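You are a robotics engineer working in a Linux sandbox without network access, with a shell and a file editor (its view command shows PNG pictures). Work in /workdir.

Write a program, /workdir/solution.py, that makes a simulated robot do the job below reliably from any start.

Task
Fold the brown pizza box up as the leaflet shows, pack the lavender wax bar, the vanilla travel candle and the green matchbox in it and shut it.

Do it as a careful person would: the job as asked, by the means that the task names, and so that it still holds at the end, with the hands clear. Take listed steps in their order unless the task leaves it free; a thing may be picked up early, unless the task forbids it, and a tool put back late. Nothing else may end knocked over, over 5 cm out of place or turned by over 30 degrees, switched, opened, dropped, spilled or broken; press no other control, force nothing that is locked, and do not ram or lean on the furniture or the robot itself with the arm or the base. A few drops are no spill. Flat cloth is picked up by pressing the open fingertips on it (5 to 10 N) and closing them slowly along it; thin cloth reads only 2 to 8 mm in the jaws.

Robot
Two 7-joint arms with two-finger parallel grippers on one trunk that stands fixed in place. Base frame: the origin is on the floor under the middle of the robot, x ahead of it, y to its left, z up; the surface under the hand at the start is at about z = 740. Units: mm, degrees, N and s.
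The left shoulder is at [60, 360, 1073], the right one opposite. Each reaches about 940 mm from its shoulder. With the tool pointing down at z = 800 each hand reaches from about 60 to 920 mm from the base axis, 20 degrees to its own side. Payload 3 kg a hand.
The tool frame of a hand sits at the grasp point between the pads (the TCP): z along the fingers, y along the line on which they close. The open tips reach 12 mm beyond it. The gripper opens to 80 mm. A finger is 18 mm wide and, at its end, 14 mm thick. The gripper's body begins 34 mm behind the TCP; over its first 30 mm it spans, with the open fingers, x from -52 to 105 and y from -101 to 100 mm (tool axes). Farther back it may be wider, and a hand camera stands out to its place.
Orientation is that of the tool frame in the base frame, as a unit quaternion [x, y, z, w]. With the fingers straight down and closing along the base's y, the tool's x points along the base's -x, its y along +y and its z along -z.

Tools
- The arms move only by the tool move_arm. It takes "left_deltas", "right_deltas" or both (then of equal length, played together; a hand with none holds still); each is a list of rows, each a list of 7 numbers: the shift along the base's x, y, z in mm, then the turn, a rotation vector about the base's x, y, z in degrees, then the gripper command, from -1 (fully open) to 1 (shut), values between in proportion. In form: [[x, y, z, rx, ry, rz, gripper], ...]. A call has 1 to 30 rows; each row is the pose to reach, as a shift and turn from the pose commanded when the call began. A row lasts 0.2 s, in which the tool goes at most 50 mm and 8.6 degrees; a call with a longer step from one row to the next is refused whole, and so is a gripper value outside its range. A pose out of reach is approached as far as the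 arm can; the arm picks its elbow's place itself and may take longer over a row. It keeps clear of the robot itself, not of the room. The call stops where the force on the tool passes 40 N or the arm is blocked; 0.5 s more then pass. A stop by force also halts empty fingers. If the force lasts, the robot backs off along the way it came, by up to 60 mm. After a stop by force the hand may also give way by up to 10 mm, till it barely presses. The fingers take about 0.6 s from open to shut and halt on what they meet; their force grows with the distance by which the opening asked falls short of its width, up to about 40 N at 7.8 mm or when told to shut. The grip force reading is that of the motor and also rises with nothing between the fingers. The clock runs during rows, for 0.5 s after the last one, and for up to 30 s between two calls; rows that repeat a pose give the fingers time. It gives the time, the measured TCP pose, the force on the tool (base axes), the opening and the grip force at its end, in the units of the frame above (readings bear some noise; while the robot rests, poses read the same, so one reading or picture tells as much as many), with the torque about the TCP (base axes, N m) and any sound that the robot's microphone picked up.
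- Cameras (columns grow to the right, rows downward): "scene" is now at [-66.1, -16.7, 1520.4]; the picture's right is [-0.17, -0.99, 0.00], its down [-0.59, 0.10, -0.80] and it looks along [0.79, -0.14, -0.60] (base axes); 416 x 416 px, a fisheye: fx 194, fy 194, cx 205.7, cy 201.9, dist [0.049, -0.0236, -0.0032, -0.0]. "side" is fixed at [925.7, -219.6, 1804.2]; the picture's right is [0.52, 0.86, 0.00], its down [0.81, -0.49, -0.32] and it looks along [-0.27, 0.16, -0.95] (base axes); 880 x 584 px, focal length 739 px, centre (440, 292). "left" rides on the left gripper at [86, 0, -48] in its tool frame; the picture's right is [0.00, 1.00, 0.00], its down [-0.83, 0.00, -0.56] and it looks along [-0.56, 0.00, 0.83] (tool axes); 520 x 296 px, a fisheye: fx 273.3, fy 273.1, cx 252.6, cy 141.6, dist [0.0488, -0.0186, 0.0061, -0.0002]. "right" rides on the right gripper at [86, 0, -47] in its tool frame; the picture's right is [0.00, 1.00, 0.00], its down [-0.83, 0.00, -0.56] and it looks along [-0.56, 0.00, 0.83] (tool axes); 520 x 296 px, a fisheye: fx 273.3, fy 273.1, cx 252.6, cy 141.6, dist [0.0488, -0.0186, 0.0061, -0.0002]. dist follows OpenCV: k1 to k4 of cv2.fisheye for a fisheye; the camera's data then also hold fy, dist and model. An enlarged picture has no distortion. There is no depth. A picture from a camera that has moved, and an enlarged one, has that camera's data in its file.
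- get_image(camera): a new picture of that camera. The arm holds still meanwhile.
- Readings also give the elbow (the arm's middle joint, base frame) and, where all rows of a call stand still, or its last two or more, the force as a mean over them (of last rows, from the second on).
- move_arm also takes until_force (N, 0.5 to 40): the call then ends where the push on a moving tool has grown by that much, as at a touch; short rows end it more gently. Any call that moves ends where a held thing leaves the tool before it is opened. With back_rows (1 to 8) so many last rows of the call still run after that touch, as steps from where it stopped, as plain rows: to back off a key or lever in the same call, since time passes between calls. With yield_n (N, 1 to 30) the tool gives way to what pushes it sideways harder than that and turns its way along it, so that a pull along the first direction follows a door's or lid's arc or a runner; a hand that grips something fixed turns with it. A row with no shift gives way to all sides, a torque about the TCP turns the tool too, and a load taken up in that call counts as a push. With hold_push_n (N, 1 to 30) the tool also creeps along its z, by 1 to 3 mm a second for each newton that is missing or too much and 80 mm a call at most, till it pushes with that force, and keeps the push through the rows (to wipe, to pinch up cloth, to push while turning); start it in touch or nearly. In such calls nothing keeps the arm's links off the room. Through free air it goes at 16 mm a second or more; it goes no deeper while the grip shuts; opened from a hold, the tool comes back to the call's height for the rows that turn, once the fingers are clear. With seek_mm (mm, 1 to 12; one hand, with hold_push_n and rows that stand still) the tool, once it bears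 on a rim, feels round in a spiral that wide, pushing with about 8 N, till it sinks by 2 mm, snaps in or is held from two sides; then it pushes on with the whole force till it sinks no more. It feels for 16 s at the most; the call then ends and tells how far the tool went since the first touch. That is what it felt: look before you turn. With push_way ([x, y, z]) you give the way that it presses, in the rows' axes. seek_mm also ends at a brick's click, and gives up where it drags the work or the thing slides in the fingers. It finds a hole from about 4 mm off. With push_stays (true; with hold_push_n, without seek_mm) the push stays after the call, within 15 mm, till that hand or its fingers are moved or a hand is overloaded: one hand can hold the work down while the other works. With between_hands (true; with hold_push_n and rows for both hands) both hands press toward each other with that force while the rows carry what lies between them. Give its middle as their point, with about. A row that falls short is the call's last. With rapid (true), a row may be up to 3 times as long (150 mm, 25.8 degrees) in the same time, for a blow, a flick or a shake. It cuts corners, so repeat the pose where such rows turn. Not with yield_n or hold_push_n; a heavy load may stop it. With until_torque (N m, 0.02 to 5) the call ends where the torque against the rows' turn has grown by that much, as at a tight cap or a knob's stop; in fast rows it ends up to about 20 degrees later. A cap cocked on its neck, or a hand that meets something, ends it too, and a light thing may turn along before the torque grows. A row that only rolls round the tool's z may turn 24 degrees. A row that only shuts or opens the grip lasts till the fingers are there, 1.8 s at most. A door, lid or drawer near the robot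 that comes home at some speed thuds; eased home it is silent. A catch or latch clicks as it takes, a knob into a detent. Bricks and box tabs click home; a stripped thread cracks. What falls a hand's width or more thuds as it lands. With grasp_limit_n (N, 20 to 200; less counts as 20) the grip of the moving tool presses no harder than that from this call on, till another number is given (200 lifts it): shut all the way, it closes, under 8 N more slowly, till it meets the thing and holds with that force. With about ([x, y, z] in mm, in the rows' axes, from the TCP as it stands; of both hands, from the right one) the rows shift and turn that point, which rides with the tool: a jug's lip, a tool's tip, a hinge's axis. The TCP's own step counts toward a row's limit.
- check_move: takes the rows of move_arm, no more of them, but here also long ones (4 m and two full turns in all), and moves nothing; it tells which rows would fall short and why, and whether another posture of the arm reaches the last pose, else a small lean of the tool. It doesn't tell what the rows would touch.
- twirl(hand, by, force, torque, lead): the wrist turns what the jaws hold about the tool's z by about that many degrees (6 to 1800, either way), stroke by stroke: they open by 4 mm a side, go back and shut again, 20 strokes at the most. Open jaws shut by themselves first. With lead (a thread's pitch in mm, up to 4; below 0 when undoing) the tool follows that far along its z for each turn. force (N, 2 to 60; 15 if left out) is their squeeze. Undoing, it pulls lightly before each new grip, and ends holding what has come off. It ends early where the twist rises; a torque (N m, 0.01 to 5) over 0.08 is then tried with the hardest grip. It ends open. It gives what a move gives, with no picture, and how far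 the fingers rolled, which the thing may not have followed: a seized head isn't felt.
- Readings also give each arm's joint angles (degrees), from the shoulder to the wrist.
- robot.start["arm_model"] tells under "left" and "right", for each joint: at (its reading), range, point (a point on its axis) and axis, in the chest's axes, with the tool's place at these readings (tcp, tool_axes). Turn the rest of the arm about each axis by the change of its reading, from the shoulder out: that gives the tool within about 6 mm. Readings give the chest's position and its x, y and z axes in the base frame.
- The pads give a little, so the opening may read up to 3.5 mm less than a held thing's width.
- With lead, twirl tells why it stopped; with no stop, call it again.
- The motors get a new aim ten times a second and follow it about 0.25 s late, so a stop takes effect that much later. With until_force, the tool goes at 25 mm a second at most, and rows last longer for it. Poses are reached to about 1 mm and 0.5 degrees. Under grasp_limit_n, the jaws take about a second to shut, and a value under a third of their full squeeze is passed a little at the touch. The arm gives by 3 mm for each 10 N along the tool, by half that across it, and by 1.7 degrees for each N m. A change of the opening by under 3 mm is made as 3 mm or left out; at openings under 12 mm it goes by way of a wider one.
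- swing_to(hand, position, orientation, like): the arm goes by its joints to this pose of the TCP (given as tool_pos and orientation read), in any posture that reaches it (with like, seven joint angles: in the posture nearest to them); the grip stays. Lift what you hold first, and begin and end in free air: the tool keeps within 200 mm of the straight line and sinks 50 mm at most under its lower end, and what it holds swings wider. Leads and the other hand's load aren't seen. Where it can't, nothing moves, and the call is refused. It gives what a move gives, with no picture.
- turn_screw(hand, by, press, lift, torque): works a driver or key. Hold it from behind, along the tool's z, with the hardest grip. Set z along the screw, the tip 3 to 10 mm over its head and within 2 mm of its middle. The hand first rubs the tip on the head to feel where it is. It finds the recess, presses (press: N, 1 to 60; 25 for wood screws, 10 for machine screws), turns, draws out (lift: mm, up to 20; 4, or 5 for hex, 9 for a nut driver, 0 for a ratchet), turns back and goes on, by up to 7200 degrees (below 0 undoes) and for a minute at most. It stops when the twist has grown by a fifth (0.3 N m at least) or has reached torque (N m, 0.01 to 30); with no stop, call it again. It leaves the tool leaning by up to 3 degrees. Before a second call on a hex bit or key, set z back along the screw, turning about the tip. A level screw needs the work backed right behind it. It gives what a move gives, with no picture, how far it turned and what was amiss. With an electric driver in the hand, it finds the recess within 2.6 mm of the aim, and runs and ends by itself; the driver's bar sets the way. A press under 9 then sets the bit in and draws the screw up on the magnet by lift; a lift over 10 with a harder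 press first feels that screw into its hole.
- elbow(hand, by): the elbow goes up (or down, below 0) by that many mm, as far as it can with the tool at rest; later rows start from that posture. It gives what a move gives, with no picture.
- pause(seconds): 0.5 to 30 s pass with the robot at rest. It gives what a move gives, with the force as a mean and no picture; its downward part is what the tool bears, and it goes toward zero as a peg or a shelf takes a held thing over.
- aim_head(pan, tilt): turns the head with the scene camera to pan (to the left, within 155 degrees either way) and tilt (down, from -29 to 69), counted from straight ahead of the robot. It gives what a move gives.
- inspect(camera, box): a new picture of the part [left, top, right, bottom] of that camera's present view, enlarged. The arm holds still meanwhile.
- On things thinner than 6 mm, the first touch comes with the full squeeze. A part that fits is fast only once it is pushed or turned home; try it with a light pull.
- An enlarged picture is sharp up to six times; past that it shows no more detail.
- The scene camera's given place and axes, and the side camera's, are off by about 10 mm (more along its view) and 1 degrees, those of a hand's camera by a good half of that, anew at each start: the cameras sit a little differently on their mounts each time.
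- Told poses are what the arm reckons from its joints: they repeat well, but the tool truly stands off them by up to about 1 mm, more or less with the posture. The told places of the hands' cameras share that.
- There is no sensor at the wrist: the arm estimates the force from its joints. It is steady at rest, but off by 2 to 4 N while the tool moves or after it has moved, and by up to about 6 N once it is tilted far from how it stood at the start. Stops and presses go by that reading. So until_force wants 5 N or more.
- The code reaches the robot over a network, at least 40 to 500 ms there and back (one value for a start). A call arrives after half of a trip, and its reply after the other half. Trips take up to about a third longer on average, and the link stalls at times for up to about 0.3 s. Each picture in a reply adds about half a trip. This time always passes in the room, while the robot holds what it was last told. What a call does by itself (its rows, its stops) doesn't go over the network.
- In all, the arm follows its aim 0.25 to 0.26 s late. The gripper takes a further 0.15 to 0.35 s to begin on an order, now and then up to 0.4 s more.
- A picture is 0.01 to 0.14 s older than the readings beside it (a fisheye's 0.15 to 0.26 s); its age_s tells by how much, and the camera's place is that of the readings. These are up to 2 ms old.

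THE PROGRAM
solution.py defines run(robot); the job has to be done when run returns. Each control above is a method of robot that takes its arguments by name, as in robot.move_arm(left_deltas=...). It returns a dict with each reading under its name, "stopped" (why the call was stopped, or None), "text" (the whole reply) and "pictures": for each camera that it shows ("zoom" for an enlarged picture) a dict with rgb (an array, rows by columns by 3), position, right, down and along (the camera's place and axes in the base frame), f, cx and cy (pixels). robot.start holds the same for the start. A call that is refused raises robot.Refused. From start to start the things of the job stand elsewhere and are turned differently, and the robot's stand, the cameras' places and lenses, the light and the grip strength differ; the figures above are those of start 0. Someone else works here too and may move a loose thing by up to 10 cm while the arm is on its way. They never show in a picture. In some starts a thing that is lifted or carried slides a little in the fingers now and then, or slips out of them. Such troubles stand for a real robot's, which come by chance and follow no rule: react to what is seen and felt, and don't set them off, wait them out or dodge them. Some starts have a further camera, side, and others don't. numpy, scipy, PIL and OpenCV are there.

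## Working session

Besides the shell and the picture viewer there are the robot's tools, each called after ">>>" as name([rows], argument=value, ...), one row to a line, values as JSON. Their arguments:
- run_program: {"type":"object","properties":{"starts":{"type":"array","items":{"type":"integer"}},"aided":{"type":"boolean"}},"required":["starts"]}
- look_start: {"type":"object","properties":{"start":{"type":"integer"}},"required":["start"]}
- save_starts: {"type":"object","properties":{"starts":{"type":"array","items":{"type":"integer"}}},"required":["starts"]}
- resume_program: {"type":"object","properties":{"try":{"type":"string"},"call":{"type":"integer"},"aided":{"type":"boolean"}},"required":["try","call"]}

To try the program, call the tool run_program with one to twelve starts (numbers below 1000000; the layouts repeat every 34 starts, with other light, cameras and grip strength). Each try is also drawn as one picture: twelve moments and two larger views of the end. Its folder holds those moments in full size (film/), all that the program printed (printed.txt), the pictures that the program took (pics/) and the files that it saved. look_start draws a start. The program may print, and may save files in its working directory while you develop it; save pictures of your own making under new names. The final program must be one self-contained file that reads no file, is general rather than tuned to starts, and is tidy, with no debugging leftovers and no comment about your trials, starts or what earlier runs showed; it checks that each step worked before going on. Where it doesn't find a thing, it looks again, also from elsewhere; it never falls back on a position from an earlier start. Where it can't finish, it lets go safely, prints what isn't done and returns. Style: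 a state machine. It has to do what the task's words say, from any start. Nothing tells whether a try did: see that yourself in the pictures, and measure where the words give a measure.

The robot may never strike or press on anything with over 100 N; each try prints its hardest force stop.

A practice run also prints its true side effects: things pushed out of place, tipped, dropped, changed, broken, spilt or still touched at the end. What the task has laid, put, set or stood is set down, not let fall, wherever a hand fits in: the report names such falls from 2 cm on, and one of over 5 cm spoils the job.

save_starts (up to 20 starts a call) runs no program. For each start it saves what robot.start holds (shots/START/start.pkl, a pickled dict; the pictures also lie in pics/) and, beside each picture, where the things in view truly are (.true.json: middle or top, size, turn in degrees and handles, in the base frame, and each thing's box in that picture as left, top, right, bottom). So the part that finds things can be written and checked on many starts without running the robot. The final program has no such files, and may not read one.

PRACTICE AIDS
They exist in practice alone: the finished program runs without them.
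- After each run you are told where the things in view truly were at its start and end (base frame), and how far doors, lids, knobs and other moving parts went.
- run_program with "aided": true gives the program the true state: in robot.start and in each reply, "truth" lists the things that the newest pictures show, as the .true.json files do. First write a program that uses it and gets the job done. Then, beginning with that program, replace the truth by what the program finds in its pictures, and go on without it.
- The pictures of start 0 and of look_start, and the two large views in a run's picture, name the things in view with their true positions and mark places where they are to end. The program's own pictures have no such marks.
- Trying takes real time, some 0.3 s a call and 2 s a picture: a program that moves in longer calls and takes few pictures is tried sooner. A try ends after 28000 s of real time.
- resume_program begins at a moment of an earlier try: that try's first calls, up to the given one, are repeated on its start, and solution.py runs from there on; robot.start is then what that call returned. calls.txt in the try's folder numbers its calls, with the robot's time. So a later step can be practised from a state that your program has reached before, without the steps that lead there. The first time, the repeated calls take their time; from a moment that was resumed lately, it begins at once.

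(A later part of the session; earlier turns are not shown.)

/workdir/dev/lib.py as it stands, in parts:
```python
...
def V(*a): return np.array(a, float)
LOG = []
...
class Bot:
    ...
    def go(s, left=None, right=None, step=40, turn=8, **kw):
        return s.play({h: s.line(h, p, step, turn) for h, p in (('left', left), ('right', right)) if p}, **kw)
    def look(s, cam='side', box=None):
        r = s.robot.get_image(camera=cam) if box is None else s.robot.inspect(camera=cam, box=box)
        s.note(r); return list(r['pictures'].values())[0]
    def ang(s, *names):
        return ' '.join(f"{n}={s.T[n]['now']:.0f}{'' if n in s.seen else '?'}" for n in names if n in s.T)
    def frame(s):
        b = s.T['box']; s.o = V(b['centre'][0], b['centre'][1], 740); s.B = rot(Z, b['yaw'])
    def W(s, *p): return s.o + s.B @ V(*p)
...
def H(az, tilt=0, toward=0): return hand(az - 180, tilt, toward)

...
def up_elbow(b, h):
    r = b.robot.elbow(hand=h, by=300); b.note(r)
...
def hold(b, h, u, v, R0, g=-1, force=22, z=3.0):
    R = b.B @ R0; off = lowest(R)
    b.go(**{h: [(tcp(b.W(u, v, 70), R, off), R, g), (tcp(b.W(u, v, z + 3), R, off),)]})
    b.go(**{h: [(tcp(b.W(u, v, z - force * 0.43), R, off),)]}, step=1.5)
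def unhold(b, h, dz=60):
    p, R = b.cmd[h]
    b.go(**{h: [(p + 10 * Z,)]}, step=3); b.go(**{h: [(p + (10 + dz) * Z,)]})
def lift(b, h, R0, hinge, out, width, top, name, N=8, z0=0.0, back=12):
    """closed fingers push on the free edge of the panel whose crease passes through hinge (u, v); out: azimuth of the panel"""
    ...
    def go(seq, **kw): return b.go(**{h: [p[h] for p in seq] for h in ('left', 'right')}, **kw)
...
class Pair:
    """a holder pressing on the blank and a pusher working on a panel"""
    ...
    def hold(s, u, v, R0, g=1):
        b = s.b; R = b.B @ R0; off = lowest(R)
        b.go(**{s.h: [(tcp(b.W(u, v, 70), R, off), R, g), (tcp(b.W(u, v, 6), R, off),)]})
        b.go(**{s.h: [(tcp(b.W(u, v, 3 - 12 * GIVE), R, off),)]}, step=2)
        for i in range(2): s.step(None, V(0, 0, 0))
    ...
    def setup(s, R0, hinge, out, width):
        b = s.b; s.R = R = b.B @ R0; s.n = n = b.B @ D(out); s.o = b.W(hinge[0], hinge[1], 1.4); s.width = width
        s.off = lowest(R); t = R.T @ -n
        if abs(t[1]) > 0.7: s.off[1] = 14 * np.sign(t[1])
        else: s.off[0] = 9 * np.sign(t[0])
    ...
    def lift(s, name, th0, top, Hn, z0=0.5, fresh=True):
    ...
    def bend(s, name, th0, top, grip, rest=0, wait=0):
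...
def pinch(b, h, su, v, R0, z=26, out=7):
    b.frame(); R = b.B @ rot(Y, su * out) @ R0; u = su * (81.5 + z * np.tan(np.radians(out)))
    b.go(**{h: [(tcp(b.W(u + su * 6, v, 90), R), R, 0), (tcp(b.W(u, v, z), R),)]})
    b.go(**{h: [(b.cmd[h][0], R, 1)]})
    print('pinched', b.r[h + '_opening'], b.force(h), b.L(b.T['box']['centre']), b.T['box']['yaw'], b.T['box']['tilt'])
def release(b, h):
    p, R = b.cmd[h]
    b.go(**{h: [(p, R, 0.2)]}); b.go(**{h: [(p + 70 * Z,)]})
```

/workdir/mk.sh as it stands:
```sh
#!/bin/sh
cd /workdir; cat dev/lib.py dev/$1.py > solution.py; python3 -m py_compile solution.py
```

>>> resume_program(try="039_start28", call=174, aided=true)

```text
start 28: the program ran to its end; ended at 368 s after 18 calls; force stops 0; side effects: none; picture: runs/043_start28/film.png
truly, at the start (base frame, mm): brown pizza box middle [598.0, 5.0, 741.0], turned 0.0 degrees; lavender wax bar middle [671.0, -320.0, 749.0], turned -143.0 degrees; brown pizza box inside top [598.0, 7.0, 743.0], turned 0.0 degrees; vanilla travel candle middle [507.0, -354.0, 751.0], turned -128.0 degrees; green matchbox middle [715.0, -224.0, 748.0], turned -108.0 degrees; brown pizza box left side middle [493.0, 4.0, 741.0], turned to 0.0 degrees (shut 90.0, open 0.0); brown pizza box left back ear middle [492.0, 114.0, 741.0], turned to 0.0 degrees (shut 90.0, open 0.0); brown pizza box back wall middle [598.0, 116.0, 741.0], turned to -0.0 degrees (shut 90.0, open 0.0); brown pizza box left front ear middle [493.0, -108.0, 741.0], turned to -0.0 degrees (shut 90.0, open 0.0); brown pizza box left lid wing middle [501.0, 224.0, 741.0], turned to 0.0 degrees (shut 90.0, open 0.0); brown pizza box front wall middle [599.0, -106.0, 741.0], turned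 to -0.0 degrees (shut 90.0, open 0.0); brown pizza box lid middle [597.0, 221.0, 741.0], turned to 0.0 degrees (shut 90.0, open 0.0); brown pizza box wall top middle [599.0, -133.0, 741.0], turned to -0.0 degrees (shut 90.0, open 0.0); brown pizza box right side middle [704.0, 6.0, 741.0], turned to 0.0 degrees (shut 90.0, open 0.0); brown pizza box right back ear middle [703.0, 116.0, 741.0], turned to 0.0 degrees (shut 90.0, open 0.0); brown pizza box inner wall middle [599.0, -160.0, 741.0], turned to 0.0 degrees (shut 90.0, open 0.0)
truly, at the end (base frame, mm): brown pizza box middle [550.0, 109.0, 742.0], turned 1.0 degrees; lavender wax bar middle [671.0, -320.0, 749.0], turned -143.0 degrees; brown pizza box inside top [550.0, 111.0, 743.0], turned 1.0 degrees; vanilla travel candle middle [507.0, -354.0, 751.0], turned -128.0 degrees; green matchbox middle [715.0, -224.0, 748.0], turned -108.0 degrees; brown pizza box lid middle [546.0, 325.0, 741.0], turned to 0.0 degrees (shut 90.0, open 0.0); brown pizza box lid flap middle [544.0, 426.0, 742.0], turned to 0.1 degrees (shut 90.0, open 0.0); brown pizza box left lid wing middle [450.0, 327.0, 742.0], turned to 0.1 degrees (shut 90.0, open 0.0); brown pizza box right lid wing middle [642.0, 330.0, 742.0], turned to 0.2 degrees (shut 90.0, open 0.0); brown pizza box wall top middle [552.0, 26.0, 790.0], turned to 86.3 degrees (shut 90.0, open 0.0); brown pizza box back wall middle [548.0, 220.0, 742.0], turned to -0.0 degrees (shut 90.0, open 0.0); brown pizza box front wall middle [552.0, 22.0, 766.0], turned to 89.4 degrees (shut 90.0, open 0.0); brown pizza box inner wall middle [552.0, 29.0, 766.0], turned to 92.9 degrees (shut 90.0, open 0.0); brown pizza box left back ear middle [494.0, 193.0, 766.0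], turned to 87.1 degrees (shut 90.0, open 0.0); brown pizza box right back ear middle [603.0, 195.0, 766.0], turned to 86.8 degrees (shut 90.0, open 0.0); brown pizza box left side middle [469.0, 108.0, 766.0], turned to 89.8 degrees (shut 90.0, open 0.0)
truly, parts that move: brown pizza box left side turns from 90 (shut) to 0 (open) degrees: 0 at the start, 0 to 89.9 on the way, 89.8 at the end; brown pizza box left back ear turns from 90 (shut) to 0 (open) degrees: 0 at the start, 0 to 87.1 on the way, 87.1 at the end; brown pizza box back wall turns from 90 (shut) to 0 (open) degrees: -0 at the start, -0.5 to -0 on the way, -0 at the end; brown pizza box left front ear turns from 90 (shut) to 0 (open) degrees: -0 at the start, -0 to 89.6 on the way, 89.6 at the end; brown pizza box left lid wing turns from 90 (shut) to 0 (open) degrees: 0 at the start, 0 to 0.1 on the way, 0.1 at the end; brown pizza box front wall turns from 90 (shut) to 0 (open) degrees: -0 at the start, -0 to 89.9 on the way, 89.4 at the end; brown pizza box lid turns from 90 (shut) to 0 (open) degrees: 0 at the start, 0 to 0.1 on the way, 0 at the end; brown pizza box wall top turns from 90 (shut) to 0 (open) degrees: -0 at the start, -0 to 86.3 on the way, 86.3 at the end
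low [-82.9  11. ] w 24.2 0.0 F [ 0.1  0.8 -0.1] | 89.6 70.1 106.7 88.2 89.6 nan? | [0. 0. 2.] 1.0 0 []
squeeze 20 [-83.2  10.5] w 10.2 17.8 F [ 0.6  1.1 -0.3] | 89.8 69.8 108.1 88.2 89.6 nan? | [-0. -1.  2.] 1.0 0 []
wait [-83.2  10.5] w 10.2 17.3 F [ 0.9  0.8 -0.4] | 89.8 69.6 108.7 88.2 89.6 nan? | [0. 0. 2.] 1.0 0 []
down 5 [-83.2  10.4] w 9.9 25.9 F [-3.4 -2.5 12.5] | 89.9 69.5 109.1 88.3 89.6 nan? | [0. 0. 2.] 1.0 0 []
down 0 [-83.3  10.1] w 9.3 22.9 F [-7.7 -5.9 23. ] | 89.8 73.2 107.0 88.5 89.6 nan? | [0. 0. 2.] 1.0 0 []
TEXT heard: click, click
down -4 [-83.    8.8] w 9.3 23.8 F [-9.4 -7.8 28.1] | 89.6 80.3 100.1 88.7 89.6 nan? | [0. 0. 2.] 1.0 0 [('heard', 'click, click')]
down -7 [-82.8   7.1] w 9.3 23.9 F [-6.9 -6.8 30.2] | 89.6 80.3 100.1 88.7 89.6 nan? | [0. 0. 2.] 1.0 0 []
open 12 [-82.3   6.6] w 12.1 0.1 F [-0.1  0.8  0.1] | 89.5 79.8 99.2 88.7 89.6 nan? | [0. 0. 2.] 1.0 0 []
open 12 [-81.9   5.2] w 12.7 2.1 F [-5.7 -2.3 23.3] | 89.6 85.9 93.2 89.0 89.6 nan? | [0. 0. 2.] 1.0 0 []
open 15 [-82.2   5.1] w 15.2 0.1 F [-0.7  0.5  0.8] | 89.4 86.2 92.9 89.0 89.6 nan? | [0. 0. 2.] 1.0 0 []
up [-83.2  11.4] w 15.2 0.1 F [-0.9 -0.7 -0.6] | 89.4 86.3 92.9 89.0 89.6 nan? | [0. 0. 2.] 1.0 0 []
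open [-83.3  11.3] w 24.2 0.0 F [-1.  -0.7 -0.5] | 89.4 86.3 92.9 89.0 89.6 nan? | [0. 0. 2.] 1.0 0 []
end [-249.9  127.3] w 24.2 0.1 F [-0.6 -1.9 -1.3] | 89.4 86.3 92.9 89.0? 89.6 nan? | [-0. -1.  2.] 1.0 0 []
later [-249.9  127.3] w 24.2 0.2 F [-0.9 -2.1 -1.4] | 89.4 86.3 92.9 89.0? 89.6 nan? | [-0. -1.  2.] 1.0 0 []
19
```

```bash
cd /workdir
tail -2 runs/043_start28/calls.txt
cat > dev/e21.py <<'EOF'
def main(robot):
    b = Bot(robot); b.frame()
    pinch(b, 'left', -1, 20, H(90, 10, 90), out=0)
    p, R = b.cmd['left']; b.go(left=[(p + V(0, -80, 1),)], step=15); release(b, 'left'); b.frame()
    RH = H(270, 12, 270); RP = H(90, 15, 90); k = Pair(b)
    b.go(left=[(b.W(-140, 330, 100), b.B @ RP, 1)], right=[(b.W(0, 100, 130), b.B @ RH, 1)]); up_elbow(b, 'left')
    k.hold(0, 162, RH); print(len(LOG), b.ang('left back ear', 'right back ear'))
    for name, s, out in (('left lid wing', -1, 180), ('right lid wing', 1, 0)):
        b.frame(); k.setup(RP, (77 * s, 255), out, 39.5)
        b.go(left=[(b.W(130 * s, 290, 100),)])
        if s > 0:
            th = k.lift(name, 0, 32, 14, 0.5)
            th = k.lift(name, th, 58, 9, 1.5, fresh=False)
        else: th = k.lift(name, 0, 58, 9, -9)
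        if th < 15: raise Abort
        k.bend(name, th, 160, 9, wait=7)
        b.go(left=[(b.cmd['left'][0] + 50 * Z,), (b.W(s * 100, 330, 110),)]); up_elbow(b, 'left'); print(len(LOG))
    name = 'lid flap'; b.frame(); k.setup(H(90), (0, 297.6), 90, 40.4)
    b.go(left=[(b.W(0, 360, 100), b.B @ H(90))])
    th = k.lift(name, 0, 32, 14, 0.5)
    th = k.lift(name, th, 58, 9, 1.5, fresh=False)
    if th < 15: raise Abort
    k.bend(name, th, 165, 9, wait=7)
    b.go(left=[(b.cmd['left'][0] + 50 * Z,), (b.W(0, 380, 130),)]); up_elbow(b, 'left')
    unhold(b, 'right', 100); b.go(right=[(b.W(0, -200, 140),)])
    print(len(LOG)); b.look('side')
EOF
./mk.sh e21
```

```text
191 347.0 s move_arm
192 367.6 s pause
```

>>> resume_program(try="043_start28", call=191, aided=true)

```text
start 28: the program ran to its end; ended at 461 s after 73 calls; force stops 1, the hardest at 40 N; side effects: order box lid is still touched; picture: runs/044_start28/film.png
truly, at the start (base frame, mm): brown pizza box middle [598.0, 5.0, 741.0], turned 0.0 degrees; lavender wax bar middle [671.0, -320.0, 749.0], turned -143.0 degrees; brown pizza box inside top [598.0, 7.0, 743.0], turned 0.0 degrees; vanilla travel candle middle [507.0, -354.0, 751.0], turned -128.0 degrees; green matchbox middle [715.0, -224.0, 748.0], turned -108.0 degrees; brown pizza box left side middle [493.0, 4.0, 741.0], turned to 0.0 degrees (shut 90.0, open 0.0); brown pizza box left back ear middle [492.0, 114.0, 741.0], turned to 0.0 degrees (shut 90.0, open 0.0); brown pizza box back wall middle [598.0, 116.0, 741.0], turned to -0.0 degrees (shut 90.0, open 0.0); brown pizza box left front ear middle [493.0, -108.0, 741.0], turned to -0.0 degrees (shut 90.0, open 0.0); brown pizza box left lid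 wing middle [501.0, 224.0, 741.0], turned to 0.0 degrees (shut 90.0, open 0.0); brown pizza box front wall middle [599.0, -106.0, 741.0], turned to -0.0 degrees (shut 90.0, open 0.0); brown pizza box lid middle [597.0, 221.0, 741.0], turned to 0.0 degrees (shut 90.0, open 0.0); brown pizza box wall top middle [599.0, -133.0, 741.0], turned to -0.0 degrees (shut 90.0, open 0.0); brown pizza box right side middle [704.0, 6.0, 741.0], turned to 0.0 degrees (shut 90.0, open 0.0); brown pizza box right back ear middle [703.0, 116.0, 741.0], turned to 0.0 degrees (shut 90.0, open 0.0); brown pizza box inner wall middle [599.0, -160.0, 741.0], turned to 0.0 degrees (shut 90.0, open 0.0)
truly, at the end (base frame, mm): brown pizza box middle [553.0, 31.0, 741.0], turned 1.0 degrees; lavender wax bar middle [671.0, -320.0, 749.0], turned -143.0 degrees; brown pizza box inside top [553.0, 32.0, 743.0], turned 1.0 degrees; vanilla travel candle middle [507.0, -354.0, 751.0], turned -128.0 degrees; green matchbox middle [715.0, -224.0, 748.0], turned -108.0 degrees; brown pizza box lid flap middle [546.0, 348.0, 742.0], turned to 0.2 degrees (shut 90.0, open 0.0); brown pizza box lid middle [548.0, 247.0, 741.0], turned to 0.0 degrees (shut 90.0, open 0.0); brown pizza box back wall middle [551.0, 142.0, 741.0], turned to -0.0 degrees (shut 90.0, open 0.0); brown pizza box right lid wing middle [623.0, 252.0, 760.0], turned to 96.2 degrees (shut 90.0, open 0.0); brown pizza box left lid wing middle [473.0, 248.0, 760.0], turned to 95.6 degrees (shut 90.0, open 0.0); brown pizza box right back ear middle [606.0, 117.0, 766.0], turned to 86.7 degrees (shut 90.0, open 0.0); brown pizza box left back ear middle [496.0, 114.0, 766.0], turned to 87.0 degrees (shut 90.0, open 0.0); brown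 pizza box right side middle [635.0, 33.0, 766.0], turned to 89.0 degrees (shut 90.0, open 0.0); brown pizza box left side middle [471.0, 29.0, 766.0], turned to 89.6 degrees (shut 90.0, open 0.0); brown pizza box inner wall middle [555.0, -49.0, 766.0], turned to 92.9 degrees (shut 90.0, open 0.0); brown pizza box wall top middle [555.0, -53.0, 790.0], turned to 86.2 degrees (shut 90.0, open 0.0)
truly, parts that move: brown pizza box left side turns from 90 (shut) to 0 (open) degrees: 0 at the start, 0 to 89.9 on the way, 89.6 at the end; brown pizza box left back ear turns from 90 (shut) to 0 (open) degrees: 0 at the start, 0 to 87.1 on the way, 87 at the end; brown pizza box back wall turns from 90 (shut) to 0 (open) degrees: -0 at the start, -0.5 to 0.1 on the way, -0 at the end; brown pizza box left front ear turns from 90 (shut) to 0 (open) degrees: -0 at the start, -0 to 89.6 on the way, 89.6 at the end; brown pizza box left lid wing turns from 90 (shut) to 0 (open) degrees: 0 at the start, 0 to 161.5 on the way, 95.6 at the end; brown pizza box front wall turns from 90 (shut) to 0 (open) degrees: -0 at the start, -0 to 89.9 on the way, 89.4 at the end; brown pizza box lid turns from 90 (shut) to 0 (open) degrees: 0 at the start, 0 to 0.2 on the way, 0 at the end; brown pizza box wall top turns from 90 (shut) to 0 (open) degrees: -0 at the start, -0 to 86.3 on the way, 86.2 at the end
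pinched 2.5 [0.4 0.7 0.3] [ 1. -0.  2.] 1.0 0
12 left back ear=87 right back ear=87
left lid wing: at [ 40.2 -10.7] f [-9.7  5.9  3.1] hold [ 4.5 -2.9 20. ] | 14: 11 [38.8 -2.5] [ 5.5 -2.8] | 29: 25 [35.6  6.9] [ 8.2 -1.7] | 44: 42 [29.1 16.9] [9.7 0.8] | 58: 59 [20.9 24.2] [5.6 5. ] | rest 25.7 [-0. -1.] 1.0
left lid wing | 45:44 [3.7 3.7] | 64:64 [7.1 5.3] | 83:87 [3.4 1.7] | 102:104 [4.9 1.9] | 122:123 [3.5 2.9] | 141:141 [4.2 2.3] | 160:161 [2.6 4. ] later 161.5 [1.6 3.6] | rest 95.7 [0. 0.] 1.0
34
right lid wing: at [36.8  0.8] f [16.   9.4  0.6] hold [-12.4  -8.1  22.5] | 11: 11 [36.   6.5] [13.2 -1.9] | 21: 20 [34.1 13.7] [11.1 -1.1] | 32: 4 [25.4 20.4] [1.2 1.2] | rest 3.8 [2. 1.] 1.0
right lid wing: at [39.2  0.8] f [ 9.9  4.8 -0.6] hold [-10.7  -7.9  23.5] | 17: 18 [37.3  8.7] [ 7.3 -2.2] | 31: 33 [33.2 18.3] [ 9.5 -2. ] | 44: 47 [27.6 26.4] [ 6.7 -0.1] | 58: 62 [19.2 32.6] [ 5.1 -0.1] | rest 28.9 [2. 1.] 1.0
right lid wing | 48:47 [7.3 1. ] | 66:67 [7.8 3. ] | 85:87 [4.5 5.3] | 104:103 [6.5 4.1] | 123:124 [6.1 4.4] | 141:142 [6.  3.4] | 160:162 [-0.5  6.2] later 162.4 [0.1 5.4] | rest 96.3 [2. 1.] 1.0
71
STOP stopped in row 3 (left hand): the force on the tool passed its limit at 40 
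aborted
```

```bash
cd /workdir; ls dev runs | tail -80
```

```text
dev:
e1.py
e10.py
e11.py
e12.py
e13.py
e14.py
e15.py
e16.py
e17.py
e18.py
e18b.py
e19.py
e2.py
e20.py
e21.py
e3.py
e4.py
e5.py
e6.py
e7.py
e8.py
e9.py
lib.py

runs:
003_start3
004_start28
005_start28
006_start28
007_start28
008_start28
009_start28
010_start28
011_start28
012_start28
013_start28
014_start28
015_start28
016_start28
017_start28
018_start28
019_start28
020_start28
021_start28
022_start28
023_start28
024_start28
025_start28
026_start28
027_start28
028_start28
029_start28
030_start28
031_start28
032_start28
033_start28
034_start28
035_start28
036_start28
037_start28
038_start28
039_start28
040_start28
041_start28
042_start28
043_start28
044_start28
```

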